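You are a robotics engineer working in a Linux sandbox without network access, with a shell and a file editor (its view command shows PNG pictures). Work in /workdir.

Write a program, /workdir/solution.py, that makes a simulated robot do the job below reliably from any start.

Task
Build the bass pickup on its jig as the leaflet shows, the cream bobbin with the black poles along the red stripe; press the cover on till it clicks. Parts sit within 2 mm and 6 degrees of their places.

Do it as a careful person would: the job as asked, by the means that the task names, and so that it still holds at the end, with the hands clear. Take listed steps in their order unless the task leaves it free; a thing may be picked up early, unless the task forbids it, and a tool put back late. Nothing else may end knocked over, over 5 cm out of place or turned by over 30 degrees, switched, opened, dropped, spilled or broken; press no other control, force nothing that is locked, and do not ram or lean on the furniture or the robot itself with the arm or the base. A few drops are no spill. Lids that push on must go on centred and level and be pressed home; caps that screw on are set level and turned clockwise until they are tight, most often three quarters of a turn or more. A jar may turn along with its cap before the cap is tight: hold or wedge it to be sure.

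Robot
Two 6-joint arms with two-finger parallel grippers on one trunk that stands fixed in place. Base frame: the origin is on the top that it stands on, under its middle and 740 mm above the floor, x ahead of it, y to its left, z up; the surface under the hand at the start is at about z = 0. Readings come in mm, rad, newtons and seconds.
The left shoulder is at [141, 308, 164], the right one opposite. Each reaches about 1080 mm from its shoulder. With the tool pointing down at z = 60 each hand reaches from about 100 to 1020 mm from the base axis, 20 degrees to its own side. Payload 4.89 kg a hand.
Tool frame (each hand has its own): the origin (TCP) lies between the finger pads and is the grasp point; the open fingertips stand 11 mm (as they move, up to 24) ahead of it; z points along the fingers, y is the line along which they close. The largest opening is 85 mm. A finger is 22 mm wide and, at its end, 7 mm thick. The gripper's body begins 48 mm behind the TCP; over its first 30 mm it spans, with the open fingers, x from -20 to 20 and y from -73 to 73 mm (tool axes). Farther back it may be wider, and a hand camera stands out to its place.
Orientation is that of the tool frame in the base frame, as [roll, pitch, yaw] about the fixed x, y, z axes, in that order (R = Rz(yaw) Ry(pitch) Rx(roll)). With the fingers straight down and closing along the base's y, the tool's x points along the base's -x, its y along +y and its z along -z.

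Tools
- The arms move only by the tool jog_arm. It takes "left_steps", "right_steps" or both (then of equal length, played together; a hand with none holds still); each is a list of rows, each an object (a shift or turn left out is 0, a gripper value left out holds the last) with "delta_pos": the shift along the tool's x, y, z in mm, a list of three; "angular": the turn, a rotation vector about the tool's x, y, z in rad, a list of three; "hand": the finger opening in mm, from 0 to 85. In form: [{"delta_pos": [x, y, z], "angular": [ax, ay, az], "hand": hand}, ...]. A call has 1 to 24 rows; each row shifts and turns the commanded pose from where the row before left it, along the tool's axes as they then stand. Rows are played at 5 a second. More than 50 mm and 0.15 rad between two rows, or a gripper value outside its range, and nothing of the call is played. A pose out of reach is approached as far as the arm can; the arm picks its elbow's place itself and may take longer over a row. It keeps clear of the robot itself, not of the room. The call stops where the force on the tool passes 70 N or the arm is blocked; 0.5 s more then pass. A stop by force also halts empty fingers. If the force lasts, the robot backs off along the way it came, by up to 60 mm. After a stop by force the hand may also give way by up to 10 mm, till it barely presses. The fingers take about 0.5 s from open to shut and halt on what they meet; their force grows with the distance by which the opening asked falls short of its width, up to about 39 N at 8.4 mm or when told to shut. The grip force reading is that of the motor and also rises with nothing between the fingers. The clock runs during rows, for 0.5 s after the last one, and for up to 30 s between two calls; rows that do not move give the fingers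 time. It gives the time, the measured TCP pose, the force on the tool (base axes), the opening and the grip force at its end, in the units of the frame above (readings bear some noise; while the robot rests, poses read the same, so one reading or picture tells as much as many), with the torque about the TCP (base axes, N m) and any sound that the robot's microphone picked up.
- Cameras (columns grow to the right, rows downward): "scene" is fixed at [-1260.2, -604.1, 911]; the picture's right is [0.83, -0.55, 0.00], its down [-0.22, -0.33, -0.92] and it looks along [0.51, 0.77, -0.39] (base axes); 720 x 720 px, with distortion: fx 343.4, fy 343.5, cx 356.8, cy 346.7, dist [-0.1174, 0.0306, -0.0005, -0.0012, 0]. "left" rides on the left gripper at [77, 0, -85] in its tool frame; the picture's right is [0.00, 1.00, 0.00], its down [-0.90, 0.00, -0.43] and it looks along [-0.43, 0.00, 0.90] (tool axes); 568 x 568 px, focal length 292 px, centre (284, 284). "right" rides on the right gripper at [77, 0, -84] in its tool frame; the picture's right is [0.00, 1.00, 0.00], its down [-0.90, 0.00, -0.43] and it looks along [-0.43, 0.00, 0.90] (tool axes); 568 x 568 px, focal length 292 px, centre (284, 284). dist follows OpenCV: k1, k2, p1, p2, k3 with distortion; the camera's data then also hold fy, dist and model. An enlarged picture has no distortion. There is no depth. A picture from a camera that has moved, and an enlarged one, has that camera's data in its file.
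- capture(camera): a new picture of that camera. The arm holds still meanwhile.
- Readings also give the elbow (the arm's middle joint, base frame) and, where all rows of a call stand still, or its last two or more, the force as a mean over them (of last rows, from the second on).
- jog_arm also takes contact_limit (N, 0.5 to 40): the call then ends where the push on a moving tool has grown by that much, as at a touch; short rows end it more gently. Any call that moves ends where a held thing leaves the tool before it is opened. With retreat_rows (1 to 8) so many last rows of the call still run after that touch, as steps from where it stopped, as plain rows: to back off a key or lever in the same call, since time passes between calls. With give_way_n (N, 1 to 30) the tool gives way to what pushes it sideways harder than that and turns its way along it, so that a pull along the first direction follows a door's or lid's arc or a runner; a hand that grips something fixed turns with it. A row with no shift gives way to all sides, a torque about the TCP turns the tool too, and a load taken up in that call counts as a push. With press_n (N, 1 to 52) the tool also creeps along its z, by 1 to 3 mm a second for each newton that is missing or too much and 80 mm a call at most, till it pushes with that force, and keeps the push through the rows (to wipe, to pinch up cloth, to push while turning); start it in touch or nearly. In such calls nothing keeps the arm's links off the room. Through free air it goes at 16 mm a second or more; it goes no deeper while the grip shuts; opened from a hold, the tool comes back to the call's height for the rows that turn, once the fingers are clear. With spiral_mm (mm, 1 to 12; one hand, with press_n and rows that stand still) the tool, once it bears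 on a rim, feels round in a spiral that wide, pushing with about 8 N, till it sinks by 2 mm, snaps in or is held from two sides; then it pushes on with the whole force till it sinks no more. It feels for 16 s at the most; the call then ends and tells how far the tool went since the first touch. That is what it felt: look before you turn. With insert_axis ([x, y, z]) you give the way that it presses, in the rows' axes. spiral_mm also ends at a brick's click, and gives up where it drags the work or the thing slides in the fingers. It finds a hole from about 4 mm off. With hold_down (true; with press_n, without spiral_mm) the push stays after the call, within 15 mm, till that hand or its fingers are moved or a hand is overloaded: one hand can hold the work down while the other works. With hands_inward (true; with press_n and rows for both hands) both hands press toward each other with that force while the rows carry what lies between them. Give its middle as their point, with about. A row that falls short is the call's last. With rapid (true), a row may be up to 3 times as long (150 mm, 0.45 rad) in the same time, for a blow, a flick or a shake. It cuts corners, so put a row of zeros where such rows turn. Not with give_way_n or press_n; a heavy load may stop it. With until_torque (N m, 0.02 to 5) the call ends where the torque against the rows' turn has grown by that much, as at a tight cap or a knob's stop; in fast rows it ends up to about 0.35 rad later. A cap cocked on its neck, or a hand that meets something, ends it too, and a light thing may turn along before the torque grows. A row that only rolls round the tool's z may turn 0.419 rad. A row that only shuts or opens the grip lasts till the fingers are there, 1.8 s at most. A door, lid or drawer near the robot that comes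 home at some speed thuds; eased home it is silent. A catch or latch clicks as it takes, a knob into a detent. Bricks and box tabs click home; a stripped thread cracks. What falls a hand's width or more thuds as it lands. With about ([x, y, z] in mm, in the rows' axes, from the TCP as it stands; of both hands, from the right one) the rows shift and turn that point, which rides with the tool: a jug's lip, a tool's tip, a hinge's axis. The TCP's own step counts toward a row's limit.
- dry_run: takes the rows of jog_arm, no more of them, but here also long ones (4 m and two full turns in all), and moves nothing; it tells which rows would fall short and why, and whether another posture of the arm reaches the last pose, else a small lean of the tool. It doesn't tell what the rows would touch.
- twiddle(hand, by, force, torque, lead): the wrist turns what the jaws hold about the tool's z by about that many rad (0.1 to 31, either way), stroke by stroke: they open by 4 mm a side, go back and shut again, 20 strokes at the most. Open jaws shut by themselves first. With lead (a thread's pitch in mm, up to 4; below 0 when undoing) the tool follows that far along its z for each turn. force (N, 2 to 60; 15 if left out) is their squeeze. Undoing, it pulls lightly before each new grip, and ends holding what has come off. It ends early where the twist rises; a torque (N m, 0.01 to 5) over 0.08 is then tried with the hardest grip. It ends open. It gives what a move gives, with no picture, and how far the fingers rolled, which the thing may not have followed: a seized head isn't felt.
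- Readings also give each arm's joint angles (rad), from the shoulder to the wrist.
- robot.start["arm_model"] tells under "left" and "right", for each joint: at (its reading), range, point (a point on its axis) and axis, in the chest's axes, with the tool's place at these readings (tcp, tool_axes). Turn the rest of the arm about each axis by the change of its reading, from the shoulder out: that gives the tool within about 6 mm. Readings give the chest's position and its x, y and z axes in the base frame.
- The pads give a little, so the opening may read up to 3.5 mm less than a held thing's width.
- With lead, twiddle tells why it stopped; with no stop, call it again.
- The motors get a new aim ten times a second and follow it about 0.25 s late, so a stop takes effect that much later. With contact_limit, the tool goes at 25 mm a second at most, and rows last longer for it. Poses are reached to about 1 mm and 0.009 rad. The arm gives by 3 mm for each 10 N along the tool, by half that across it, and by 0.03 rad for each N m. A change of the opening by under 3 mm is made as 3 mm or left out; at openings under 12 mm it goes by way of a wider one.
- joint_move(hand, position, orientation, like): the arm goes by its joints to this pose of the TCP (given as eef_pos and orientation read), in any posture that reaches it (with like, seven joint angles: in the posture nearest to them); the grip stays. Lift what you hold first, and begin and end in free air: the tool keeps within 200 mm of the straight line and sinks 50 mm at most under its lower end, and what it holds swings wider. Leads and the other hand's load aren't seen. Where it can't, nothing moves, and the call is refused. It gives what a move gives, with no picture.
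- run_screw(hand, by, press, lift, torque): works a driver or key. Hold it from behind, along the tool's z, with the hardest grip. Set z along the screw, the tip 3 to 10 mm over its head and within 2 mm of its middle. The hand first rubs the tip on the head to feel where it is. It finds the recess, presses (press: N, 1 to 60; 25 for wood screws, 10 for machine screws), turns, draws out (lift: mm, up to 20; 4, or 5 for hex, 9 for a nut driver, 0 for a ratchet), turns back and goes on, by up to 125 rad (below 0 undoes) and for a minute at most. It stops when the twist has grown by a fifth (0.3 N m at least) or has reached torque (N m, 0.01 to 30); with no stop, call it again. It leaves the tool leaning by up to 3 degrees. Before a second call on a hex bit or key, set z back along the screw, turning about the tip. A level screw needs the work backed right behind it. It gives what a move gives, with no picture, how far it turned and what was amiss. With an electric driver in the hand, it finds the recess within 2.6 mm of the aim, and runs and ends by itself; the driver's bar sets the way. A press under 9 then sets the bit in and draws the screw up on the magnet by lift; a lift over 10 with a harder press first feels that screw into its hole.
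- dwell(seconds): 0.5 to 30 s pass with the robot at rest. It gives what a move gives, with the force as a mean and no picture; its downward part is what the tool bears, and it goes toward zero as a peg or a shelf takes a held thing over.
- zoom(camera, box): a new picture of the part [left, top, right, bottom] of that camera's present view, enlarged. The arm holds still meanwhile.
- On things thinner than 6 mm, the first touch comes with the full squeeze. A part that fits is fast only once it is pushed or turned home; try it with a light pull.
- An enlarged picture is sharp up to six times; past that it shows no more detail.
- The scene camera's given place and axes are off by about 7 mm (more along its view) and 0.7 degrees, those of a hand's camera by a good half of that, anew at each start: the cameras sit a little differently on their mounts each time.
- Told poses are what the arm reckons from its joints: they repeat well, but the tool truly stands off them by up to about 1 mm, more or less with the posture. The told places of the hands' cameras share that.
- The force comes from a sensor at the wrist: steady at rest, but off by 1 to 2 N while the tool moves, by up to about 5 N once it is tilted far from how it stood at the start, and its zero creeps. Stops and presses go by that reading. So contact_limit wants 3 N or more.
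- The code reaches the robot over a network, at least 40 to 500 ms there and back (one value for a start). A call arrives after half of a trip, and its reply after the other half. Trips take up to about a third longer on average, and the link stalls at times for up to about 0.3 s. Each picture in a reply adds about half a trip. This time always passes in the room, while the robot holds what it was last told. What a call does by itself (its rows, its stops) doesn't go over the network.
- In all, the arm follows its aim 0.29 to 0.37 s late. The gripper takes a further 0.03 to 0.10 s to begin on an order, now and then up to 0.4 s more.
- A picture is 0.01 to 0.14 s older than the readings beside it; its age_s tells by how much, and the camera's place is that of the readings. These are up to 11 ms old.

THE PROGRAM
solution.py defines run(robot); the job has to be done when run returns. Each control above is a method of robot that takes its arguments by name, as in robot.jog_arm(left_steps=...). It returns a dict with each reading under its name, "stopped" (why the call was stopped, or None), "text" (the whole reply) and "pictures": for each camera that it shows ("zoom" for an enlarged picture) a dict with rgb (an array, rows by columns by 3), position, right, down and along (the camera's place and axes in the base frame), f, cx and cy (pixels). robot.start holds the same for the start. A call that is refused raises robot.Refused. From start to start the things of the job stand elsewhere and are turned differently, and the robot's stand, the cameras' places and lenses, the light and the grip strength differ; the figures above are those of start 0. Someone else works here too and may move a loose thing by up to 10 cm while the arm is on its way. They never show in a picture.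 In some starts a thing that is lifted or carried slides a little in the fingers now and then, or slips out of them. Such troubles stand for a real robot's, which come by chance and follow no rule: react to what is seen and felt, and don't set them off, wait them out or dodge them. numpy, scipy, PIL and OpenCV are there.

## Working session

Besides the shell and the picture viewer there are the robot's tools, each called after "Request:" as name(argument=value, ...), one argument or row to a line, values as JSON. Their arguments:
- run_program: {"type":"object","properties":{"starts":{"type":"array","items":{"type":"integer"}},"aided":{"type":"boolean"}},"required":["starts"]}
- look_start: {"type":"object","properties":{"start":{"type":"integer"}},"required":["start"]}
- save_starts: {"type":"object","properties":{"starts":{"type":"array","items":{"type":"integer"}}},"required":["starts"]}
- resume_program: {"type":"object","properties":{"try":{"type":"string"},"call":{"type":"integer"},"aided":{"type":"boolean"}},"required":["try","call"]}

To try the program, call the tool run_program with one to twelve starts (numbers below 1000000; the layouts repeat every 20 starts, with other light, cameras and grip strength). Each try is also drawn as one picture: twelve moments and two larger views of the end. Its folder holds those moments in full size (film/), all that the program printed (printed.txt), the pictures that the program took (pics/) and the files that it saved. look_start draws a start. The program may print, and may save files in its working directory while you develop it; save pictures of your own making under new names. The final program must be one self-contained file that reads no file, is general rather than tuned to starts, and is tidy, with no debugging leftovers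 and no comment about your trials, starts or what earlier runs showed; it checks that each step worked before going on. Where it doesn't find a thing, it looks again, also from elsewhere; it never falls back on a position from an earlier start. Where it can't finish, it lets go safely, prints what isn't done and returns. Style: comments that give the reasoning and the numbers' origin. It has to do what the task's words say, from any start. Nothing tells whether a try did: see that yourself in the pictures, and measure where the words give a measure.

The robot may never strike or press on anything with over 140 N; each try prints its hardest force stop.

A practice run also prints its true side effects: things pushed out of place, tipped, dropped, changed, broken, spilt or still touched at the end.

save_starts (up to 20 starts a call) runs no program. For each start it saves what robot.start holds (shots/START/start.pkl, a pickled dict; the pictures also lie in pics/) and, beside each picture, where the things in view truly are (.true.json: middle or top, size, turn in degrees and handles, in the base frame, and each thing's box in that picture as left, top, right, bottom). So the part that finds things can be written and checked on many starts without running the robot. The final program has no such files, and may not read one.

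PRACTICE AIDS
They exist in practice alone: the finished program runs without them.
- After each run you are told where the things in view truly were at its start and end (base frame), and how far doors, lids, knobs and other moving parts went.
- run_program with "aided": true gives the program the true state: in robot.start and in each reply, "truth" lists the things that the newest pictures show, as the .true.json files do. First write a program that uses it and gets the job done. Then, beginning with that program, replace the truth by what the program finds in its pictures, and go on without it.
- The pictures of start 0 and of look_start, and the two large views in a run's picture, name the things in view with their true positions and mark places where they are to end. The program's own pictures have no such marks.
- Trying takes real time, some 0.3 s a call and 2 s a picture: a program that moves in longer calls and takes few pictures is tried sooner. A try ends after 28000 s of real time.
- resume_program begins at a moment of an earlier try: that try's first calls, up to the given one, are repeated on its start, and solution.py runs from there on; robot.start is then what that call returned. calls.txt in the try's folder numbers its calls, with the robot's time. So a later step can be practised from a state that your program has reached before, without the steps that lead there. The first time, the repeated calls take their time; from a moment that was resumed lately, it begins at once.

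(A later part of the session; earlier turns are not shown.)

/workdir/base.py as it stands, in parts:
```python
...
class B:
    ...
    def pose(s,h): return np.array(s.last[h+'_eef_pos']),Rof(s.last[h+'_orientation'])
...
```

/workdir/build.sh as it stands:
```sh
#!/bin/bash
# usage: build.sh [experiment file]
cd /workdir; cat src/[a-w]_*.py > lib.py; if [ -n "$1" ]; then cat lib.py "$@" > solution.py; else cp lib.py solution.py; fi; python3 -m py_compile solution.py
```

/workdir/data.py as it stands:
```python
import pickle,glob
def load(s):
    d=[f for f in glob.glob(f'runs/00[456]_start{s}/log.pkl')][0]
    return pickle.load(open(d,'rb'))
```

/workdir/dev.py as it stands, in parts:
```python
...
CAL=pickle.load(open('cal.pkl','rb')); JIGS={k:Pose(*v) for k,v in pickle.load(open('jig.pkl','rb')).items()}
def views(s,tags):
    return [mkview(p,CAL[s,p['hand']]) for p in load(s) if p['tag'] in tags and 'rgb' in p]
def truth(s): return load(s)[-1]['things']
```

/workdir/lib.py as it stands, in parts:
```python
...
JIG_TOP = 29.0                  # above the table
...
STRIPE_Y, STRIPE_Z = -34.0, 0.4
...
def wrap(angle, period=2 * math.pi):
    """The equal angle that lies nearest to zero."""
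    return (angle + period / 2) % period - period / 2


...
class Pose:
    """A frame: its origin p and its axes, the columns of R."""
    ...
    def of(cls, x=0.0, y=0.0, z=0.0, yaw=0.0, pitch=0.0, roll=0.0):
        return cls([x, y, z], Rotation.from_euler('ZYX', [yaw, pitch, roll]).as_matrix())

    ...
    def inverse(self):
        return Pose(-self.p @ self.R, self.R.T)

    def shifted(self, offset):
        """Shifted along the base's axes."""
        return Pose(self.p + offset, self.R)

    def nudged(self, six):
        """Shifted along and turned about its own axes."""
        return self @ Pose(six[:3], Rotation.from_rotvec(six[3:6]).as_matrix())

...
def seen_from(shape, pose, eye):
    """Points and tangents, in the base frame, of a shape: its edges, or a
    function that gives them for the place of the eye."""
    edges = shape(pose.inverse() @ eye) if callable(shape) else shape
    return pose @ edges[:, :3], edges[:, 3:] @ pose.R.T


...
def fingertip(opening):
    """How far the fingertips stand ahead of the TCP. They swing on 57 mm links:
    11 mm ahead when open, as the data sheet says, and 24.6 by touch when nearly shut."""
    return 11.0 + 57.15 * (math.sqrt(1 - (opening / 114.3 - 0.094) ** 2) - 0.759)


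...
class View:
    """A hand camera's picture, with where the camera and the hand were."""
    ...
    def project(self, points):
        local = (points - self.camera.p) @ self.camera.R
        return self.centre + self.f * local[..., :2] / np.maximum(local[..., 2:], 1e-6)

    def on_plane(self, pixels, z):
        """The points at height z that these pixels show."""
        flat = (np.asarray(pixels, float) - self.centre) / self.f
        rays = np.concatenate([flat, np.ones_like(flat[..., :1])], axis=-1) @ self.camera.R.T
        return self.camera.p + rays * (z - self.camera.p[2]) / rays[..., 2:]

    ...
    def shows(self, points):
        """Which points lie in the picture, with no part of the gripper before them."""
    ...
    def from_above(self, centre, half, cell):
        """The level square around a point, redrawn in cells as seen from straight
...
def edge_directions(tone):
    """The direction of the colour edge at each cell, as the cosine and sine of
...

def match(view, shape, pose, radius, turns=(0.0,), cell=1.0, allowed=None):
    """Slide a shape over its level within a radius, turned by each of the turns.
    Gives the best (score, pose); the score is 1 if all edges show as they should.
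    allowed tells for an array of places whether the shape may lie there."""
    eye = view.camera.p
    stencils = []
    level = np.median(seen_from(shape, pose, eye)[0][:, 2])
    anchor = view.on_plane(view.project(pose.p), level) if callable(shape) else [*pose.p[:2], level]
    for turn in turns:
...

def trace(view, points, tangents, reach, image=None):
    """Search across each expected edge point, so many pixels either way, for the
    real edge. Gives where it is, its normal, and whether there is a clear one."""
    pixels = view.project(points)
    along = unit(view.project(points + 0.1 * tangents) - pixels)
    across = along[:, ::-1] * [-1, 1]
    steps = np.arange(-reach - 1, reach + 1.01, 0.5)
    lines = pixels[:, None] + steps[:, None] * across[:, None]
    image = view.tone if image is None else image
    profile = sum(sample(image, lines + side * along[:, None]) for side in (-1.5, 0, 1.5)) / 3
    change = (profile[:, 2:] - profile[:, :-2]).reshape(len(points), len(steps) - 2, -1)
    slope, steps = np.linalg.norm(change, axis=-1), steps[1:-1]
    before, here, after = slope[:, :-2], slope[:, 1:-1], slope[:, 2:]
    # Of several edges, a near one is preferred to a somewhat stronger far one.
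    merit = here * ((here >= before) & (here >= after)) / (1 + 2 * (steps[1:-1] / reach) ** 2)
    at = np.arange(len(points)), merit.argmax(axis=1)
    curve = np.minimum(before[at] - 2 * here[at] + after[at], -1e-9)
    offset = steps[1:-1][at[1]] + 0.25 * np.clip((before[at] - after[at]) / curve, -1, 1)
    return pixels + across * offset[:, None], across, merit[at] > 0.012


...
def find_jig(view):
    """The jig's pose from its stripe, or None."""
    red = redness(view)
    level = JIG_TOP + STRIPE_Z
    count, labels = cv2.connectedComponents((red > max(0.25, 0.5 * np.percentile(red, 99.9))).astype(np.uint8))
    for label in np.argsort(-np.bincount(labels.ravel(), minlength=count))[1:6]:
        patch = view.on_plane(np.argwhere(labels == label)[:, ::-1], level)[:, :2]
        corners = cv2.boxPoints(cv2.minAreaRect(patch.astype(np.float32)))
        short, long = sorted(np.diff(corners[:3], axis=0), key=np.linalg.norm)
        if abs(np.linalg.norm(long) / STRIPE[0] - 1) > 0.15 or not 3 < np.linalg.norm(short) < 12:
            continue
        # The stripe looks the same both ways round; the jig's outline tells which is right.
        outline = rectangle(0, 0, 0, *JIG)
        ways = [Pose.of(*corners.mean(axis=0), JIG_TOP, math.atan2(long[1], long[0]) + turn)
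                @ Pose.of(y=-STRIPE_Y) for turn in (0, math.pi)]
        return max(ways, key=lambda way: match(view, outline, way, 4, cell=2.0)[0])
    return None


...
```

```bash
cd /workdir && python3 - <<'E'
import re
s=open('src/c_vision.py').read()
a=s.index('def match('); b=s.index('def trace(')
s=s[:a]+'''def matches(view, shape, pose, radius, turns=(0.0,), cell=1.0, allowed=None, count=1):
    """Slide a shape over its level, up to radius either way, turned by each of the
    turns. Gives the best few (score, pose); the score is 1 if all edges show as they
    should. allowed tells for an array of places whether the shape may lie there."""
    eye, stencils = view.camera.p, []
    level = seen_from(shape, pose, eye)[0][:, 2].max()
    anchor = np.array([*pose.p[:2], level])
    for turn in turns:
        turned = Pose(pose.p, Pose.of(yaw=turn).R @ pose.R)
        points, tangents = seen_from(shape, turned, eye)
        flat = view.on_plane(view.project(points), level)
        ahead = view.on_plane(view.project(points + 0.1 * tangents), level) - flat
        stencils.append((turned.R, (flat - anchor)[:, :2] / cell, 2 * np.arctan2(ahead[:, 1], ahead[:, 0])))
    size = int(max(np.abs(offsets).max() for _, offsets, _ in stencils)) + 2
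    tone, grid = view.from_above(anchor, int(radius / cell) + size, cell)
    field = (edge_directions(tone) * view.shows(grid)[..., None]).astype(np.float32)
    places = grid[size:-size, size:-size] - anchor + pose.p
    maps = []
    for _, offsets, angles in stencils:
        stencil = np.zeros((2 * size + 1, 2 * size + 1, 2), np.float32)
        rows, columns = np.rint(offsets + size).astype(int).T
        np.add.at(stencil, (rows, columns), np.stack([np.cos(angles), np.sin(angles)], axis=1))
        maps.append(cv2.matchTemplate(field, stencil, cv2.TM_CCORR) / len(angles))
    scores, best_turn = np.max(maps, axis=0), np.argmax(maps, axis=0)
    if allowed is not None:
        scores[~allowed(places)] = -1
    found = []
    for _ in range(count):
        at = np.unravel_index(scores.argmax(), scores.shape)
        found.append((float(scores[at]), Pose(places[at], stencils[best_turn[at]][0])))
        scores[np.linalg.norm(places - places[at], axis=-1) < 12] = -1
    return found


'''+s[b:]
open('src/c_vision.py','w').write(s)
s=open('src/d_finding.py').read()
s=s.replace("match(view, outline, way, 4, cell=2.0)[0])","matches(view, outline, way, 4, cell=2.0)[0][0])")
open('src/d_finding.py','w').write(s)
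E
cat src/[a-w]_*.py > lib.py
cat > t14.py <<'E'
from dev import *
import sys
TURNS=np.arange(12)*math.pi/12
ims=[]
for s in range(int(sys.argv[1]),int(sys.argv[2])):
  T=truth(s); jig=JIGS[s,'right']; V=views(s,('surv',))
  poles=[t for t in T if 'pole' in t['name']]
  flats=[t for t in T if any(k in t['name'] for k in('bobbin','cover','baseplate'))]
  def allowed(P):
    q=jig.inverse()@P; x,y=abs(q[...,0]),q[...,1]
    ok=(y<185)&~((x<72)&(abs(y)<42))&~((abs(x-152)<42)&(abs(y+43)<42))
    for t in flats:
      l=Pose.of(*t['centre'],math.radians(t['yaw'])).inverse()@P
      ok&=~((abs(l[...,0])<t['size'][0]/2+2)&(abs(l[...,1])<t['size'][1]/2+2))
    for b,r in(((60,420),105),((60,-420),105),((0,0),62)): ok&=np.linalg.norm(P[...,:2]-b,axis=-1)>r
    return ok
  C=[];t0=time.time()
  for vi,v in enumerate(V):
    for x in range(30,500,80):
      for y in range(-400,440,80):
        if not v.shows(np.array([[x+i,y+j,10.] for i in(-40,0,40) for j in(-40,0,40)])).any(): continue
        C+=[(sc,p,'S',vi) for sc,p in matches(v,pole_edges,Pose.of(x,y,13),40,allowed=allowed,count=4)]
        C+=[(sc,p,'L',vi) for sc,p in matches(v,pole_edges,Pose.of(x,y,9,0,math.pi/2),40,TURNS,allowed=allowed,count=4)]
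  o=[]
  for t in poles:
    m=[c for c in C if np.linalg.norm(c[1].p[:2]-t['centre'][:2])<8]
    o.append(t['name'][0]+('L' if t['tilt']>45 else 'S')+'%2.0f/%2.0f'%tuple(100*max([c[0] for c in m if c[2]==k]+[0]) for k in 'SL'))
  F=sorted([c for c in C if all(np.linalg.norm(c[1].p[:2]-t['centre'][:2])>14 for t in poles)],key=lambda c:-c[0])
  print(s,*o,'| F',*['%s%2.0f'%(c[2],100*c[0]) for c in F[:5]],'n>.35',sum(c[0]>.35 for c in F),'t%.0f'%(time.time()-t0))
  for c in F[:6]:
    v=V[c[3]];u=v.project(c[1].p); ims.append(cv2.resize(cv2.getRectSubPix(v.rgb,(60,60),tuple(map(float,u))),(120,120)))
grid(ims,12)
E
python3 t14.py 0 20
```

```text
0 bS86/44 bS61/44 bS84/43 sS 0/46 sS39/31 sS85/46 sS45/35 bS74/52 | F S60 S60 S59 S58 S58 n>.35 48 t3
1 bS79/46 bS80/42 bS81/59 sS27/38 sS55/50 sS56/43 sS42/27 | F S58 S58 S57 S57 S54 n>.35 39 t4
2 bS78/46 bS77/67 bS85/49 bS82/55 sS59/38 sS62/43 sS33/33 | F S66 S63 S56 S55 S54 n>.35 47 t4
3 bS82/46 bS74/65 bL43/71 bL41/62 sS62/50 sL30/40 sS70/38 sS43/40 | F L55 L52 L52 L49 S49 n>.35 42 t4
4 bS77/51 bS84/43 bS70/43 bS81/49 sS63/34 sS57/47 sS66/37 sS61/47 | F S68 S62 S58 L55 S54 n>.35 36 t4
5 bS67/48 bS81/43 bS75/51 bS74/49 sS50/37 sS41/39 sS45/31 sS34/21 | F S61 S60 S59 S56 S53 n>.35 45 t3
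6 bS 0/50 bS80/71 bS93/50 bS83/65 sS97/41 sS61/29 sS94/55 sS57/38 | F S66 S65 S57 S54 L50 n>.35 43 t4
7 bS74/49 bS64/46 bS 0/ 0 bS83/46 sS41/27 sS53/41 sS87/45 sS60/42 | F S67 S65 S64 S64 L63 n>.35 48 t4
8 bS72/50 bS77/49 bS 0/19 bS79/49 sS65/50 sS67/38 sS49/57 sS57/ 0 | F S62 S61 S59 S59 S59 n>.35 50 t3
9 bS74/43 bS82/47 bS75/51 sS73/48 sS45/ 0 sS27/39 sS64/41 | F S58 S57 L55 L50 L49 n>.35 35 t4
10 bS71/49 bS80/52 bS67/40 bS76/60 sS45/41 sS61/38 sL36/57 sS47/38 | F L54 L50 L49 S49 L49 n>.35 51 t4
11 bS18/30 bS84/43 bS77/66 sS66/40 sS36/30 sS86/41 sS42/31 bS79/44 | F S62 S62 S59 L56 S55 n>.35 45 t4
12 bS84/53 bL21/60 bS76/51 bS81/50 sS58/49 sS59/31 sS32/ 0 sS55/48 | F S57 S56 S53 L52 S51 n>.35 40 t4
13 bS66/48 bS79/64 bS69/46 bS65/50 sS51/33 sS73/49 sS58/39 | F S62 S61 S59 S58 L53 n>.35 34 t4
14 bL24/66 bS75/57 bS74/54 bS19/ 0 sS95/42 sS74/36 sS57/43 sS59/37 | F S66 S64 S61 L58 S56 n>.35 37 t4
15 bS66/41 bS72/60 bS68/53 bS81/52 sS62/45 sS49/32 sL57/62 sS39/27 | F S59 S58 S58 S58 S57 n>.35 42 t4
16 bS55/47 bS76/45 bS74/50 bS79/50 sS66/46 sS53/33 sS91/42 sS57/31 | F S55 S54 L54 S53 L49 n>.35 42 t4
17 bS72/51 bS72/43 bS85/48 bS78/67 sS40/32 sS88/50 sL10/62 sS 8/19 | F L53 L53 S51 S51 S51 n>.35 46 t4
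18 bS54/49 bS67/45 bS71/46 bS71/60 sS93/42 sS61/41 sS65/39 sS58/40 | F S55 S55 S54 S52 L52 n>.35 38 t4
19 bS 0/ 0 bS80/44 bS68/51 bS73/46 sS65/39 sS63/41 sS57/47 sS67/41 | F S62 S61 S56 S55 L49 n>.35 48 t4
```

View /workdir/m1.png

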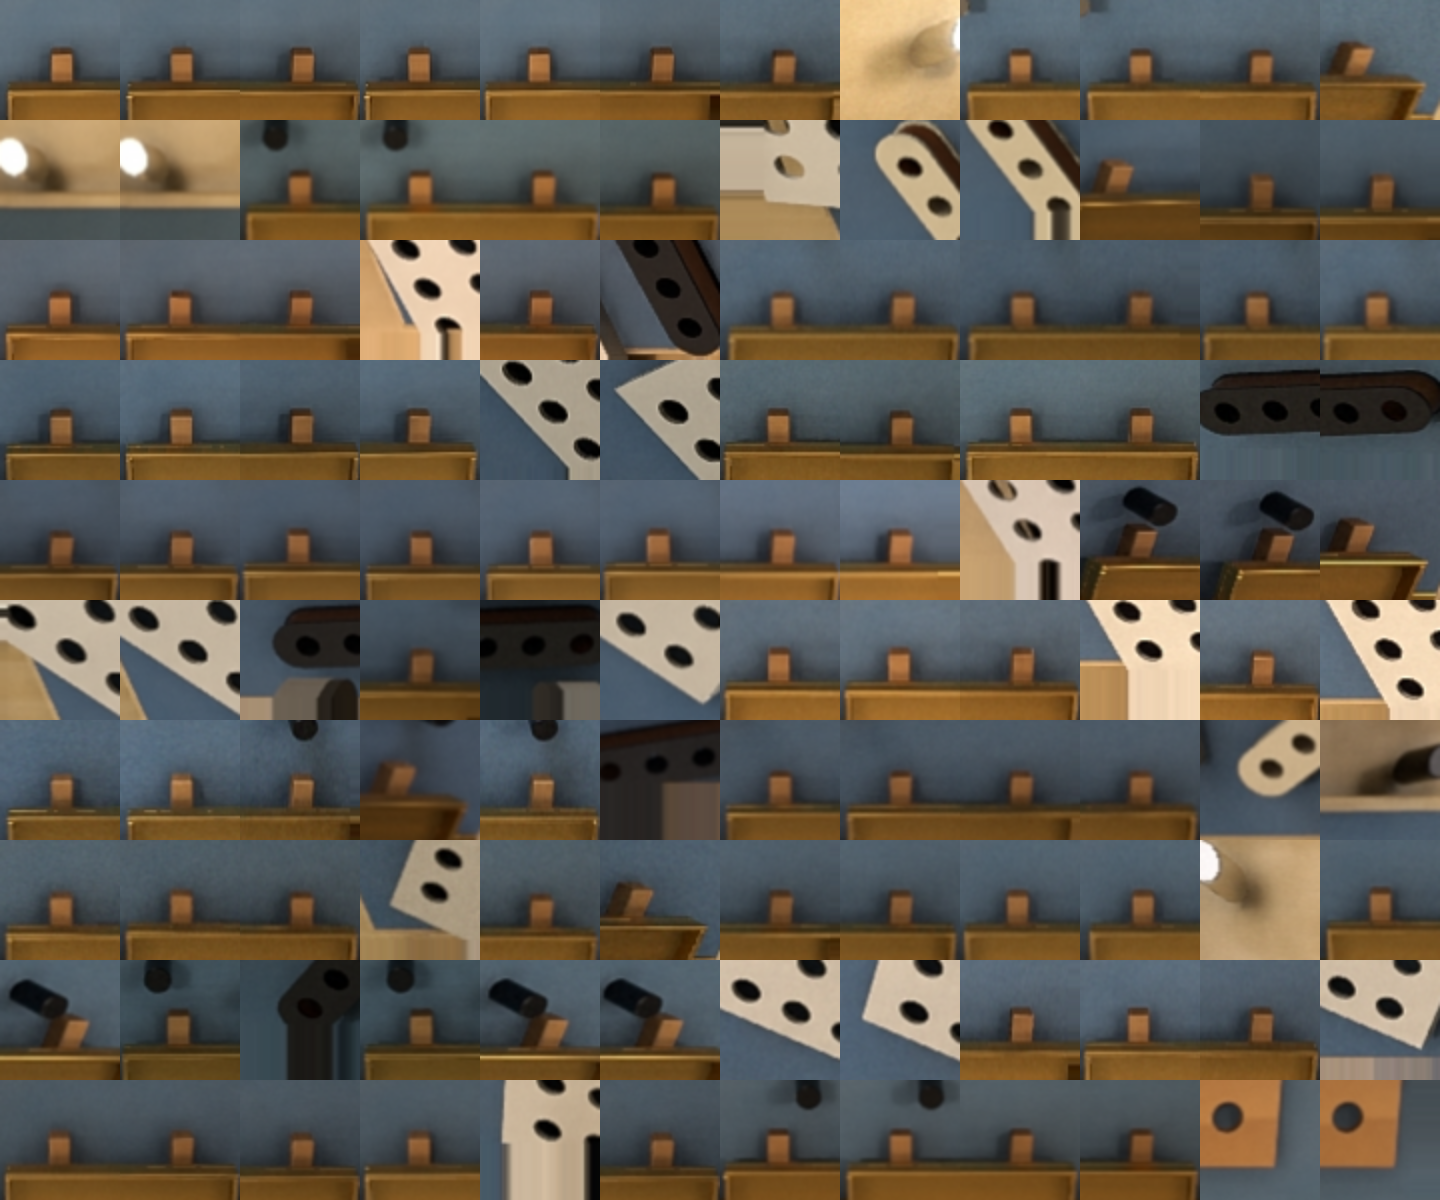

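```bash
cd /workdir
cat > src/e_arm.py <<'E'


# -------------------------------------------------------------------- arms

TOOL_AXES = np.diag([-1.0, 1.0, -1.0])      # the robot's tool frame in the upright hand frame
SHOULDER_OFFSET = 135.0                     # the arm's plane passes its base this far aside


class Arm:
    """One arm with its gripper and camera."""

    def __init__(self, robot, side):
        self.robot, self.side = robot, side
        self.sign = 1 if side == 'left' else -1
        self.base = np.array(robot.start['arm_model'][side]['point'][0][:2])
        self.reading = robot.start
        self.bias = np.zeros(3)         # from the tool's readings to the places that the camera gives
        self.correction = np.zeros(6)   # from the camera's told pose to its true one
        # Rows count from the commanded pose, which the robot does not tell, so it is tracked here.
        self.aim = self.state(self.pose)
        self.mount = None
        start = View(robot.start['pictures'][side], self.pose, self.opening, self.correction)
        self.mount = self.pose.inverse() @ start.told

    @property
    def pose(self):
        R = Rotation.from_euler('xyz', self.reading[self.side + '_orientation']).as_matrix()
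        return Pose(self.reading[self.side + '_eef_pos'] + self.bias, R @ TOOL_AXES)

    @property
    def aimed(self):
        return Pose.of(*self.aim)

    @property
    def opening(self):
        return self.reading[self.side + '_opening']

    @property
    def force(self):
        return np.array(self.reading[self.side + '_force'])

    def heading(self, point):
        """The hand's yaw at this point with the last joint in the middle of its range."""
        x, y = point[:2] - self.base
        return math.atan2(y, x) + self.sign * math.asin(min(1.0, SHOULDER_OFFSET / math.hypot(x, y)))

    def state(self, pose):
        """[x, y, z, yaw, pitch, roll], with the yaw that the wrist can wind to."""
        yaw, pitch, roll = Rotation.from_matrix(pose.R).as_euler('ZYX')
        middle = self.heading(pose.p)
        return np.array([*pose.p, middle + wrap(yaw - middle), pitch, roll])

    def path(self, goals, step, turn=0.14):
        """Rows that lead through the goals, and the state after each row."""
        rows, states = [], [self.aim]
        for goal in goals:
            start, change = states[-1], self.state(goal) - states[-1]
            count = math.ceil(max(np.linalg.norm(change[:3]) / step, np.abs(change[3:]).sum() / turn, 1))
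            for i in range(1, count + 1):
                states.append(start + change * i / count)
                move = Pose.of(*states[-2]).inverse() @ Pose.of(*states[-1])
                rows.append({'delta_pos': (TOOL_AXES @ move.p).tolist(),
                             'angular': (TOOL_AXES @ Rotation.from_matrix(move.R).as_rotvec()).tolist()})
        return rows, states[1:]

    def reaches(self, *goals):
        rows, _ = self.path(goals, step=300, turn=0.8)
        reply = self.robot.dry_run(**{self.side + '_steps': rows})
        return 'fall short' not in reply['text']

    def play(self, rows, **options):
        self.reading = self.robot.jog_arm(**{self.side + '_steps': rows}, **options)
        return self.reading['stopped']

    def move(self, *goals, opening=None, step=45.0, **options):
        """Go through the goals in straight lines. Tells whether the last was reached."""
        rows, states = self.path(goals, step)
        if opening is not None:
            rows[0]['hand'] = float(opening)
        stopped = None
        for first in range(0, len(rows), 24):
            stopped = stopped or self.play(rows[first:first + 24], **options)
        self.aim = states[-1]
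        # In free air the arm is within 1.5 mm and 0.012 rad of its aim. If it
        # is farther off, a stop or a joint's end has moved the aim to the arm.
        off = self.aimed.inverse() @ self.pose
        if stopped or np.linalg.norm(off.p) > 4 or Rotation.from_matrix(off.R).magnitude() > 0.03:
            self.aim = self.state(self.pose)
            return False
        return True

    def wait(self):
        self.reading = self.robot.dwell(seconds=0.5)

    def grip(self, opening):
        self.play([{'hand': float(opening)}])
        return self.opening

    def look(self, point=None, width=None):
        """A picture: all of it, or enlarged to so many mm around a point."""
        if point is None:
            picture = self.robot.capture(camera=self.side)['pictures'][self.side]
        else:
            lens = self.robot.start['pictures'][self.side]
            size = lens['rgb'].shape[0]
            x, y, z = (self.pose @ self.mount).nudged(self.correction).inverse() @ point
            # Seen at a slant, a thing is drawn longer; past 6 times there is no more detail.
            half = np.clip(lens['f'] * width / 2 * math.hypot(x, y, z) / z ** 2, size / 12, size / 2)
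            middle = np.clip([lens['cx'] + lens['f'] * x / z, lens['cy'] + lens['f'] * y / z], half, size - half)
            left, top, edge = int(middle[0] - half), int(middle[1] - half), int(2 * half)
            picture = self.robot.zoom(camera=self.side, box=[left, top, left + edge, top + edge])['pictures']['zoom']
        view = View(picture, None, self.opening, self.correction)
        view.hand = view.told @ self.mount.inverse()    # steadier than the tool's own reading
        return view
E
cat > x_dev.py <<'E'


# ---- dev only
import pickle
np.set_printoptions(precision=2, suppress=True, linewidth=170)
LOG = []
class Spy:
    def __init__(s, robot):
        s.r = robot; s.start = robot.start; s.Refused = robot.Refused; s.truth = {}; s.pic = None; s.n = 0; s.last = robot.start
    def __getattr__(s, k):
        f = getattr(s.r, k)
        def g(**kw):
            r = f(**kw); s.n += 1
            if k in ('jog_arm', 'dwell'): s.last = r
            if k in ('zoom', 'capture'):
                h = kw['camera']; p = dict(r['pictures']['zoom' if k == 'zoom' else h]); t = r.get('truth')
                t = t['things'] if isinstance(t, dict) else t
                p.update(hand=h, eef=s.last.get(h + '_eef_pos'), ori=s.last.get(h + '_orientation'), opening=s.last.get(h + '_opening'), truth=t, tag=TAG[0], call=s.n)
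                LOG.append(p); s.things = t
            return r
        return g
TAG = ['']
def save(): pickle.dump(LOG, open('log.pkl', 'wb'))
def six(p):
    return np.r_[p.p, np.degrees(Rotation.from_matrix(p.R).as_euler('ZYX'))]
E
cat > x_reach.py <<'E'
def run(robot):
    robot = Spy(robot)
    A = {s: Arm(robot, s) for s in ('left', 'right')}
    for a in A.values(): a.move(Pose.of(*a.aim[:2], 370))
    P = [(132,318),(207,367),(228,342),(185,242),(82,185),(134,195),(43,203),(16,167),(41,100),(82,56),(81,12),(99,30),(93,-4),(75,-40),(67,-75),(95,-203),(186,-323),(250,-278),(229,-247)]
    def park(a, k):
        x, y = {0:(430,500),1:(250,780),2:(-60,800)}[k]
        p = np.array([x, a.sign*y, 400.]); return Pose.of(*p, a.heading(p))
    for side, other in (('right','left'),('left','right')):
        a, o = A[side], A[other]
        o.move(park(o,0)); a.move(Pose.of(260, 0, 370), Pose.of(260, 0, 160), opening=25)
        for k in (0,1,2):
            print(side, 'park', k, o.move(park(o,k)), o.pose.p, o.reading[other+'_elbow'])
            if side=='right': robot.capture(camera='scene')
            for x, y in P:
                near = (y*a.sign > 150)
                if k and (y*a.sign > -150): continue
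                out = ''
                c = a.base if near else (o.base if y*a.sign < -150 else np.zeros(2))
                away = math.atan2(y-c[1], x-c[0])
                for lean in (0, .26, .52):
                    for yaw, pitch in ((away, lean), (away+math.pi, -lean)) + (((away+math.pi/2,0),(away-math.pi/2,0)) if lean==0 else ()):
                        g = Pose.of(x, y, 14, yaw, pitch) @ Pose.of(z=24)
                        hov = g @ Pose.of(z=70)
                        out += 'Y' if a.reaches(Pose([260,0,160], g.R), hov, g) else '.'
                    out += ' '
                print('  ', (x, y), out)
        o.move(park(o,1), park(o,0)); a.move(Pose.of(260,0,370), park(a,0))
E
./build.sh x_dev.py x_reach.py
```

```text
(no output)
```

Request:
run_program(
  starts=[14],
)

```text
start 14: the program ran to its end; ended at 119 s after 515 calls; force stops 0; side effects: none; picture: runs/008_start14/film.png
truly, at the start (base frame, mm): brass baseplate middle [410.0, 125.0, 22.0], turned -90.0 degrees; cream wound bobbin middle [477.0, 48.0, 16.0], turned 89.0 degrees; black pole piece middle [178.0, 46.0, 5.0], turned 91.0 degrees; black pole piece middle [310.0, 64.0, 18.0], turned -147.0 degrees; black pole piece middle [204.0, 81.0, 18.0], turned 49.0 degrees; black pole piece middle [454.0, 251.0, 9.0], turned 106.0 degrees; black wound bobbin middle [431.0, -29.0, 16.0], turned -87.0 degrees; silver pole piece middle [232.0, 51.0, 18.0], turned -128.0 degrees; silver pole piece middle [361.0, -175.0, 18.0], turned -23.0 degrees; silver pole piece middle [452.0, -324.0, 9.0], turned -52.0 degrees; pickup cover middle [434.0, -189.0, 14.0], turned 145.0 degrees; leaflet middle [608.0, -55.0, 133.0], turned -89.0 degrees; drum key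 middle [829.0, 299.0, 66.0], turned -70.0 degrees; drum tension gauge middle [860.0, 160.0, 112.0], turned -90.0 degrees; board wiper middle [850.0, -100.0, 75.0], turned -10.0 degrees
truly, at the end (base frame, mm): brass baseplate middle [410.0, 125.0, 22.0], turned -90.0 degrees; cream wound bobbin middle [477.0, 48.0, 16.0], turned 89.0 degrees; black pole piece middle [178.0, 46.0, 5.0], turned 91.0 degrees; black pole piece middle [310.0, 64.0, 18.0], turned -147.0 degrees; black pole piece middle [204.0, 81.0, 18.0], turned 49.0 degrees; black pole piece middle [454.0, 251.0, 9.0], turned 106.0 degrees; black wound bobbin middle [431.0, -29.0, 16.0], turned -87.0 degrees; silver pole piece middle [232.0, 51.0, 18.0], turned -128.0 degrees; silver pole piece middle [361.0, -175.0, 18.0], turned -23.0 degrees; silver pole piece middle [181.0, -110.0, 9.0], turned 3.0 degrees; silver pole piece middle [452.0, -324.0, 9.0], turned -52.0 degrees; pickup cover middle [434.0, -189.0, 14.0], turned 145.0 degrees
right park 0 True [429.6 500.  399.9] [-45.8, 343.1, 568.1]
   (132, 318) .... .. .. 
   (207, 367) .... .. .Y 
   (228, 342) .... .. .Y 
   (185, 242) .... .. .Y 
   (82, 185) .... .Y YY 
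   (134, 195) .... .Y YY 
   (43, 203) .... .. .. 
   (16, 167) .... .. .. 
   (41, 100) .YYY .. .. 
   (82, 56) .YYY YY YY 
   (81, 12) .Y.. YY YY 
   (99, 30) .YYY YY YY 
   (93, -4) .YYY YY YY 
   (75, -40) .Y.. YY YY 
   (67, -75) .YYY YY YY 
   (95, -203) .... YY YY 
   (186, -323) .... YY Y. 
   (250, -278) .... YY YY 
   (229, -247) YYYY Y. Y. 
right park 1 True [249.2 780.1 400.2] [52.1, 318.2, 577.0]
   (132, 318) .... .. YY 
   (207, 367) .... .. .. 
   (228, 342) .... .. .. 
   (185, 242) YYYY YY YY 
   (82, 185) YYYY YY YY 
   (134, 195) YYYY YY YY 
   (43, 203) YYYY .. .. 
   (16, 167) .... .. .. 
right park 2 True [-60.8 799.5 400.7] [132.9, 336.0, 574.0]
   (132, 318) .... .Y YY 
   (207, 367) .... YY YY 
   (228, 342) .YY. YY YY 
   (185, 242) YYYY YY YY 
   (82, 185) YYYY YY YY 
   (134, 195) YYYY YY YY 
   (43, 203) YYYY .. .. 
   (16, 167) .... .. .. 
left park 0 True [ 429.7 -500.7  399.7] [-46.1, -343.0, 568.0]
   (132, 318) .... .. YY 
   (207, 367) .... YY Y. 
   (228, 342) .... YY YY 
   (185, 242) .... YY YY 
   (82, 185) .... YY YY 
   (134, 195) .... YY YY 
   (43, 203) .... YY YY 
   (16, 167) YYYY YY .. 
   (41, 100) .YYY YY .. 
   (82, 56) .YYY YY YY 
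   (81, 12) .Y.. YY YY 
   (99, 30) .YYY YY YY 
   (93, -4) .YYY YY YY 
   (75, -40) .Y.. YY YY 
   (67, -75) ..YY Y. Y. 
   (95, -203) .... .. .Y 
   (186, -323) .... .. .. 
   (250, -278) .... .Y YY 
   (229, -247) .... .Y YY 
left park 1 True [ 249.9 -780.9  399.7] [52.2, -320.0, 577.0]
   (95, -203) YYYY YY YY 
   (186, -323) .... .. .. 
   (250, -278) .... .Y YY 
   (229, -247) .YYY YY YY 
left park 2 True [ -58.8 -800.8  399.6] [132.2, -336.1, 574.0]
   (95, -203) YYYY YY YY 
   (186, -323) .YYY YY YY 
   (250, -278) YYYY YY YY 
   (229, -247) YYYY YY YY
```

```bash
cd /workdir && ls runs/008_start14 runs/008_start14/pics runs/008_start14/film
```

```text
runs/008_start14:
calls.txt
film
film.png
pics
printed.txt
solution.py

runs/008_start14/film:
00_0s.png
01_9s.png
02_19s.png
03_30s.png
04_36s.png
05_48s.png
06_62s.png
07_72s.png
08_82s.png
09_92s.png
10_106s.png
11_119s.png

runs/008_start14/pics:
000_left.json
000_left.png
000_right.json
000_right.png
000_scene.json
000_scene.png
007_scene.json
007_scene.png
166_scene.json
166_scene.png
234_scene.json
234_scene.png
```

View /workdir/runs/008_start14/film.png

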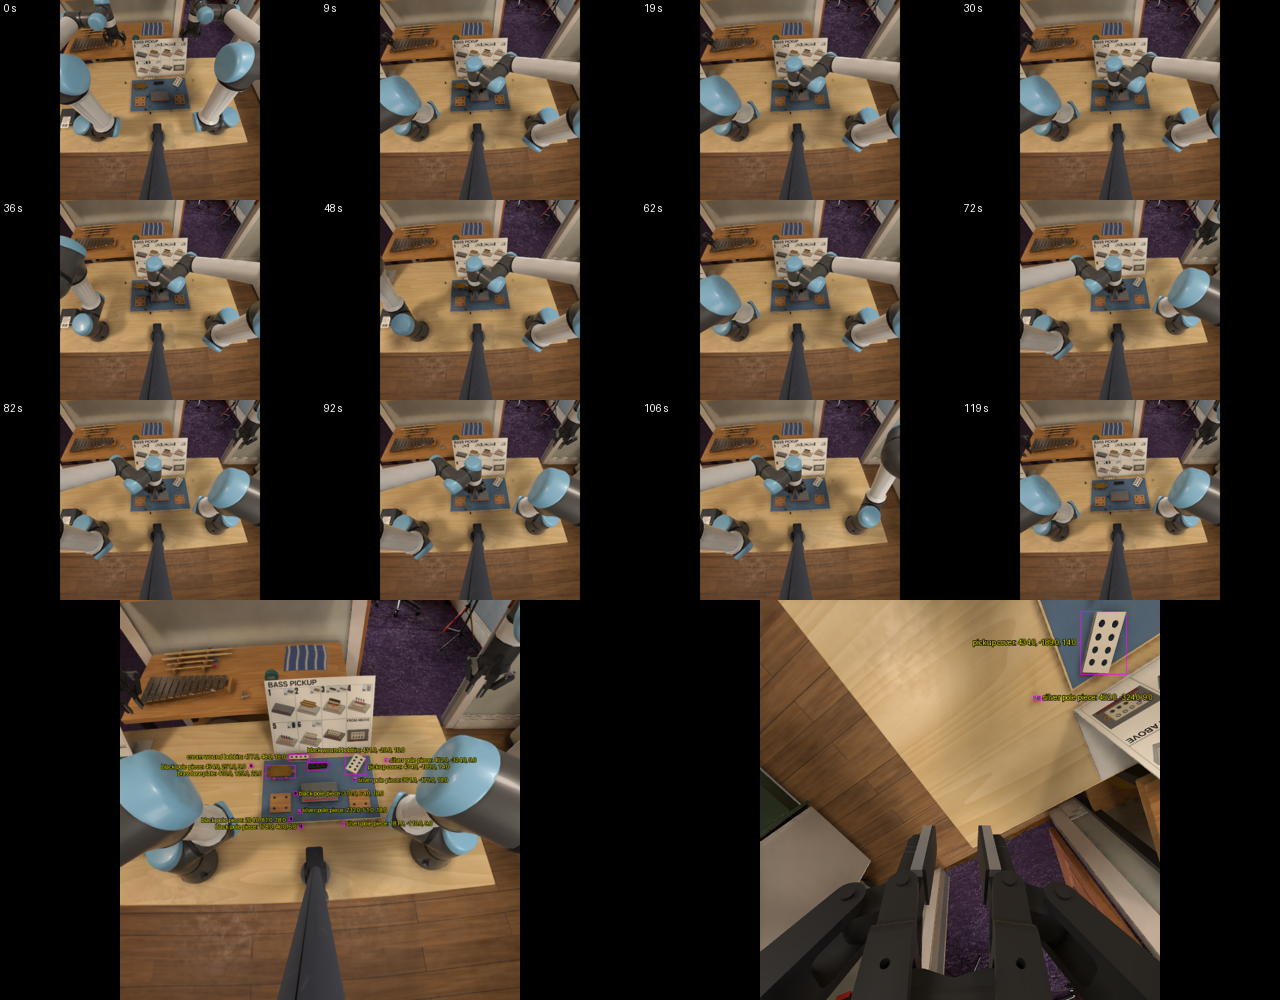

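```bash
cd /workdir
python3 - <<'E'
s=open('src/e_arm.py').read()
s=s.replace("        self.mount = None\n","")
open('src/e_arm.py','w').write(s)
E
cat > src/g_job.py <<'E'


# --------------------------------------------------------------------- job

class Unfinished(Exception):
    """The job cannot be carried on."""


HIGH = 390.0        # a hand at this height clears the leaflet (265) and all else on the table
TRAVEL = 120.0      # and at this one, everything on the board


class Job:
    def __init__(self, robot):
        self.robot = robot
        self.arms = [Arm(robot, 'right'), Arm(robot, 'left')]
        self.active = None
        self.jig = None

    # ---- the arms

    def park(self, arm):
        """Up and out to its own side, where it is out of the other arm's way."""
        place = np.array([430.0, arm.sign * 500.0, HIGH])
        arm.move(Pose.of(*arm.aim[:2], HIGH, arm.aim[3]), Pose.of(*place, arm.heading(place)))

    def use(self, arm):
        if self.active is not arm:
            if self.active is not None:
                self.park(self.active)
            self.active = arm
            arm.move(Pose.of(*(self.jig @ [0, 0, 0])[:2], HIGH) if self.jig else Pose.of(300, 0, HIGH))
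        return arm

    def set_up(self):
        for arm in self.arms:
            self.park(arm)
        arm = self.use(self.arms[0])
        for x, y in ((300, 0), (300, -200), (300, 200), (450, 0)):
            arm.move(Pose.of(x, y, HIGH))
            self.jig = find_jig(arm.look())
            if self.jig:
                return
        raise Unfinished('the jig is not in sight')

    def calibrate(self, arm):
        """Learn how the camera sits on the hand, and how high the fingertips really are."""
        self.use(arm)
        # Places over the jig (x, y, z, yaw). Turning about the stripe shows the camera's
        # offset, the two heights its slant, and the steps along the stripe its roll.
        stations = ((70, -10, 130, math.pi / 2), (-70, -10, 130, math.pi / 2), (0, -15, 70, 0),
                    (0, -5, 70, math.pi / 2), (0, -15, 70, math.pi))
        views, hands = [], []
        for station in stations:
            arm.move(self.jig @ Pose.of(*station))
            arm.wait()
            views.append(arm.look(self.jig @ [0, STRIPE_Y, 0], 165))
            hands.append(arm.pose)
        found = calibrate(views)
        if found is None:
            raise Unfinished('the %s camera could not be calibrated on the stripe' % arm.side)
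        arm.correction, arm.jig = found
        # camera = hand + mount turned with the hand + a fixed shift
        system = np.vstack([np.hstack([hand.R, np.eye(3)[:, :2]]) for hand in hands])
        gaps = np.concatenate([view.told.p - hand.p for view, hand in zip(views, hands)])
        shift = np.append(np.linalg.lstsq(system, gaps, rcond=None)[0][3:], 0.0)
        # Touch the jig's top with the fingertips.
        over = arm.jig @ Pose.of(z=fingertip(12) + 4, yaw=math.pi)
        arm.move(over, opening=12)
        if arm.move(over.shifted([0, 0, -8]), step=1, contact_limit=3):
            raise Unfinished('the jig is not where it was seen')
        shift[2] = JIG_TOP + fingertip(12) - arm.pose.p[2]
        arm.bias = shift
        arm.aim[:3] += shift
        mounts = [hand.shifted(shift).inverse() @ view.told for view, hand in zip(views, hands)]
        arm.mount = Pose(np.mean([m.p for m in mounts], axis=0),
                         Rotation.from_matrix([m.R for m in mounts]).mean().as_matrix())
        arm.move(Pose.of(*arm.aim[:2], TRAVEL, arm.aim[3]))
E
cat > x_surv.py <<'E'
def run(robot):
    robot = Spy(robot)
    job = Job(robot); job.set_up(); cal = {}
    for arm in job.arms:
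        TAG[0] = 'cal'; job.calibrate(arm)
        print(arm.side, six(arm.jig), arm.bias, six(arm.mount), arm.correction[:3], arm.correction[3:]*1e3, np.median(abs(calibrate.debug.fun)))
        cal[arm.side] = dict(correction=arm.correction, jig=(arm.jig.p, arm.jig.R), mount=(arm.mount.p, arm.mount.R), bias=arm.bias)
        j = arm.jig.p
        for k, st in enumerate((Pose.of(j[0]+60, j[1]+arm.sign*150, 260), Pose.of(215, arm.sign*180, 260, 0, .44))):
            print(arm.move(st, opening=0)); arm.wait()
            TAG[0] = 'wide%d' % k; v = arm.look(); T = robot.things
            TAG[0] = 'half%d' % k
            for box in ([0,0,330,330],[238,0,568,330]): robot.zoom(camera=arm.side, box=box)
            for t in T:
                c = np.array(t['centre'], float)
                if 'pole' in t['name'] and v.shows(c[None])[0] and np.linalg.norm(c-v.camera.p) < 450:
                    TAG[0] = 'pole%d' % k; arm.look(c, 60); LOG[-1]['target'] = t
    TAG[0] = 'mast'
    for st in (Pose.of(70, 190, 170, -math.pi/2, -.7), Pose.of(200, 0, 170, math.pi, -.5)):
        if arm.reaches(Pose.of(220,120,200,st.yaw), st): arm.move(Pose.of(220,120,200,st.yaw), st); arm.wait(); arm.look()
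    LOG.append(dict(tag='info', cal=cal)); save()
E
./build.sh x_dev.py x_surv.py
```

```text
(no output)
```

Request:
run_program(
  starts=[21,22,29,33],
  aided=true,
)

```text
start 21: the program ran to its end; ended at 118 s after 82 calls; force stops 0; side effects: none; picture: runs/009_start21/film.png
truly, at the start (base frame, mm): brass baseplate middle [360.0, 175.0, 22.0], turned -90.0 degrees; cream wound bobbin middle [340.0, 20.0, 16.0], turned -93.0 degrees; black pole piece middle [260.0, 318.0, 9.0], turned 10.0 degrees; black pole piece middle [289.0, 222.0, 18.0], turned 175.0 degrees; black wound bobbin middle [417.0, -18.0, 16.0], turned 69.0 degrees; silver pole piece middle [301.0, 127.0, 18.0], turned 28.0 degrees; pickup cover middle [344.0, -125.0, 14.0], turned -74.0 degrees; leaflet middle [563.0, 9.0, 133.0], turned -91.0 degrees; board wiper middle [800.0, -50.0, 75.0], turned -10.0 degrees; drum tension gauge middle [810.0, 210.0, 112.0], turned -90.0 degrees; blue parts board middle [285.0, 20.0, 9.0], turned -90.0 degrees; pickup jig middle [255.0, 20.0, 23.0], turned -90.0 degrees; drum key middle [779.0, 349.0, 66.0], turned -70.0 degrees
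truly, at the end (base frame, mm): brass baseplate middle [360.0, 175.0, 22.0], turned -90.0 degrees; cream wound bobbin middle [340.0, 20.0, 16.0], turned -93.0 degrees; black pole piece middle [171.0, 4.0, 18.0], turned 10.0 degrees; black pole piece middle [16.0, 167.0, 9.0], turned -67.0 degrees; black wound bobbin middle [417.0, -18.0, 16.0], turned 69.0 degrees; silver pole piece middle [85.0, -156.0, 9.0], turned -56.0 degrees; silver pole piece middle [101.0, 118.0, 9.0], turned -69.0 degrees; pickup cover middle [344.0, -125.0, 14.0], turned -74.0 degrees; pickup jig middle [255.0, 20.0, 23.0], turned -90.0 degrees; blue parts board middle [285.0, 20.0, 9.0], turned -90.0 degrees; leaflet middle [563.0, 9.0, 133.0], turned -91.0 degrees
right [253.65  18.75  29.   -90.08   0.     0.  ] [-0.71 -0.63  0.77] [-76.77  -0.01  84.28  90.     0.02 154.51] [ 6.59 -3.77 -3.55] [5.23 0.62 7.87] 0.17240749984016532
True
True
left [253.56  19.45  29.   -89.93   0.     0.  ] [-0.87 -0.77  0.97] [-76.78   0.09  84.15  90.02   0.02 154.51] [ 0.49 -1.39 -8.11] [-0.15  9.84 -9.16] 0.1595811069793269
True
True

start 22: the program ran to its end; ended at 107 s after 89 calls; force stops 0; side effects: none; picture: runs/009_start22/film.png
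truly, at the start (base frame, mm): brass baseplate middle [360.0, 175.0, 22.0], turned -90.0 degrees; cream wound bobbin middle [340.0, 20.0, 16.0], turned -93.0 degrees; black wound bobbin middle [390.0, 20.0, 16.0], turned -87.0 degrees; pickup cover middle [347.0, -174.0, 14.0], turned -18.0 degrees; leaflet middle [550.0, 24.0, 133.0], turned -90.0 degrees; drum key middle [779.0, 349.0, 66.0], turned -70.0 degrees; board wiper middle [800.0, -50.0, 75.0], turned -10.0 degrees; drum tension gauge middle [810.0, 210.0, 112.0], turned -90.0 degrees; glockenspiel middle [840.0, 650.0, 80.0], turned -90.0 degrees; blue parts board middle [285.0, 20.0, 9.0], turned -90.0 degrees; pickup jig middle [255.0, 20.0, 23.0], turned -90.0 degrees
truly, at the end (base frame, mm): brass baseplate middle [360.0, 175.0, 22.0], turned -90.0 degrees; cream wound bobbin middle [340.0, 20.0, 16.0], turned -93.0 degrees; black pole piece middle [171.0, -25.0, 18.0], turned -126.0 degrees; black pole piece middle [82.0, 185.0, 9.0], turned 24.0 degrees; black pole piece middle [238.0, -73.0, 18.0], turned 141.0 degrees; black wound bobbin middle [390.0, 20.0, 16.0], turned -87.0 degrees; silver pole piece middle [26.0, -114.0, 9.0], turned -30.0 degrees; silver pole piece middle [271.0, -80.0, 18.0], turned -141.0 degrees; silver pole piece middle [132.0, 27.0, 9.0], turned 34.0 degrees; pickup cover middle [347.0, -174.0, 14.0], turned -18.0 degrees; pickup jig middle [255.0, 20.0, 23.0], turned -90.0 degrees; blue parts board middle [285.0, 20.0, 9.0], turned -90.0 degrees; leaflet middle [550.0, 24.0, 133.0], turned -90.0 degrees
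right [256.2   21.07  29.   -89.95   0.     0.  ] [0.89 0.48 0.47] [-76.88   0.15  84.45  90.03  -0.   154.52] [6.28 0.93 2.23] [ 0.03 -3.21 -5.76] 0.1509438633460414
True
True
left [255.93  20.59  29.   -89.99   0.     0.  ] [0.98 0.7  0.27] [-76.77  -0.18  84.65  90.02  -0.04 154.57] [ 5.46 -4.84 -3.51] [-9.45 -1.55 -9.13] 0.1896863566861786
True
True

start 29: the program ran to its end; ended at 109 s after 86 calls; force stops 0; side effects: none; picture: runs/009_start29/film.png
truly, at the start (base frame, mm): brass baseplate middle [410.0, 225.0, 22.0], turned -90.0 degrees; cream wound bobbin middle [390.0, 70.0, 16.0], turned -93.0 degrees; black pole piece middle [365.0, 197.0, 18.0], turned 160.0 degrees; black pole piece middle [407.0, 326.0, 9.0], turned 19.0 degrees; black wound bobbin middle [446.0, 22.0, 16.0], turned -100.0 degrees; silver pole piece middle [330.0, 269.0, 18.0], turned 174.0 degrees; silver pole piece middle [323.0, -24.0, 18.0], turned -177.0 degrees; pickup cover middle [440.0, -138.0, 14.0], turned 8.0 degrees; leaflet middle [609.0, 61.0, 133.0], turned -91.0 degrees; drum key middle [829.0, 399.0, 66.0], turned -70.0 degrees; pickup jig middle [305.0, 70.0, 23.0], turned -90.0 degrees; blue parts board middle [335.0, 70.0, 9.0], turned -90.0 degrees; drum tension gauge middle [860.0, 260.0, 112.0], turned -90.0 degrees; glockenspiel middle [890.0, 700.0, 80.0], turned -90.0 degrees
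truly, at the end (base frame, mm): brass baseplate middle [410.0, 225.0, 22.0], turned -90.0 degrees; cream wound bobbin middle [390.0, 70.0, 16.0], turned -93.0 degrees; black pole piece middle [53.0, 115.0, 9.0], turned 98.0 degrees; black pole piece middle [234.0, -4.0, 18.0], turned 80.0 degrees; black wound bobbin middle [446.0, 22.0, 16.0], turned -100.0 degrees; silver pole piece middle [205.0, 90.0, 18.0], turned -113.0 degrees; silver pole piece middle [210.0, 218.0, 18.0], turned 131.0 degrees; pickup cover middle [440.0, -138.0, 14.0], turned 8.0 degrees; pickup jig middle [305.0, 70.0, 23.0], turned -90.0 degrees; blue parts board middle [335.0, 70.0, 9.0], turned -90.0 degrees; leaflet middle [609.0, 61.0, 133.0], turned -91.0 degrees
right [304.84  69.09  29.   -89.94   0.     0.  ] [-0.12 -0.68  0.47] [-76.8   -0.05  84.33  90.08   0.04 154.5 ] [-0.78  4.17  4.3 ] [ 5.69 -3.93 -3.55] 0.1529104271418314
True
True
left [304.66  69.04  29.   -90.01   0.     0.  ] [-0.17 -0.84  0.57] [-76.8   -0.03  84.42  90.07   0.03 154.52] [-2.88 -0.01 -1.6 ] [-4.14 -8.01  1.16] 0.18293278260070497
True
True

start 33: the program ran to its end; ended at 98 s after 91 calls; force stops 0; side effects: none; picture: runs/009_start33/film.png
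truly, at the start (base frame, mm): brass baseplate middle [310.0, 125.0, 22.0], turned -90.0 degrees; cream wound bobbin middle [317.0, -85.0, 16.0], turned -53.0 degrees; black wound bobbin middle [373.0, -246.0, 16.0], turned -78.0 degrees; pickup cover middle [310.0, -185.0, 14.0], turned -94.0 degrees; leaflet middle [513.0, -35.0, 133.0], turned -91.0 degrees; drum tension gauge middle [760.0, 160.0, 112.0], turned -90.0 degrees; drum key middle [729.0, 299.0, 66.0], turned -70.0 degrees; board wiper middle [750.0, -100.0, 75.0], turned -10.0 degrees
truly, at the end (base frame, mm): brass baseplate middle [310.0, 125.0, 22.0], turned -90.0 degrees; cream wound bobbin middle [317.0, -85.0, 16.0], turned -53.0 degrees; black pole piece middle [82.0, 56.0, 9.0], turned -17.0 degrees; black pole piece middle [239.0, 79.0, 18.0], turned -14.0 degrees; black pole piece middle [132.0, 36.0, 18.0], turned 162.0 degrees; black wound bobbin middle [373.0, -246.0, 16.0], turned -78.0 degrees; silver pole piece middle [-18.0, -185.0, 9.0], turned -177.0 degrees; silver pole piece middle [106.0, 9.0, 18.0], turned -13.0 degrees; silver pole piece middle [262.0, -130.0, 18.0], turned -17.0 degrees; pickup jig middle [205.0, -30.0, 23.0], turned -90.0 degrees; blue parts board middle [235.0, -30.0, 9.0], turned -90.0 degrees; leaflet middle [513.0, -35.0, 133.0], turned -91.0 degrees
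right [205.43 -31.29  29.   -90.09   0.     0.  ] [ 0.46 -1.17  0.27] [-76.73   0.09  84.73  90.02   0.02 154.5 ] [ 0.63 -2.6   4.33] [ 2.33 -6.2   0.96] 0.11396269587238625
True
True
left [205.42 -31.09  29.   -89.95   0.     0.  ] [ 0.46 -1.33  0.77] [-76.84   0.01  84.55  89.95  -0.   154.53] [ 0.67 -1.7   4.57] [0.13 0.49 3.98] 0.19037333710581922
True
True
```

```bash
cd /workdir
cat >> dev.py <<'E'
def log(d):
    L=pickle.load(open((d if '/' in d else glob.glob('runs/'+d)[0])+'/log.pkl','rb')); cal=L[-1]['cal']; V=[]
    for p in L[:-1]:
        if 'rgb' not in p: continue
        c=cal.get(p['hand'])
        if p['hand']=='scene' or c is None: continue
        v=View(p,None,p['opening'],c['correction']); v.hand=v.told@Pose(*c['mount']).inverse(); v.meta=p; v.tag=p['tag']; v.jig=Pose(*c['jig']); V.append(v)
    return V,L[-1]
E
python3 -c "
from dev import *
V,_=log('009_start33')
grid([v.rgb for v in V if v.tag[:4] in('wide','mast')],3)
"
```

```text
(no output)
```

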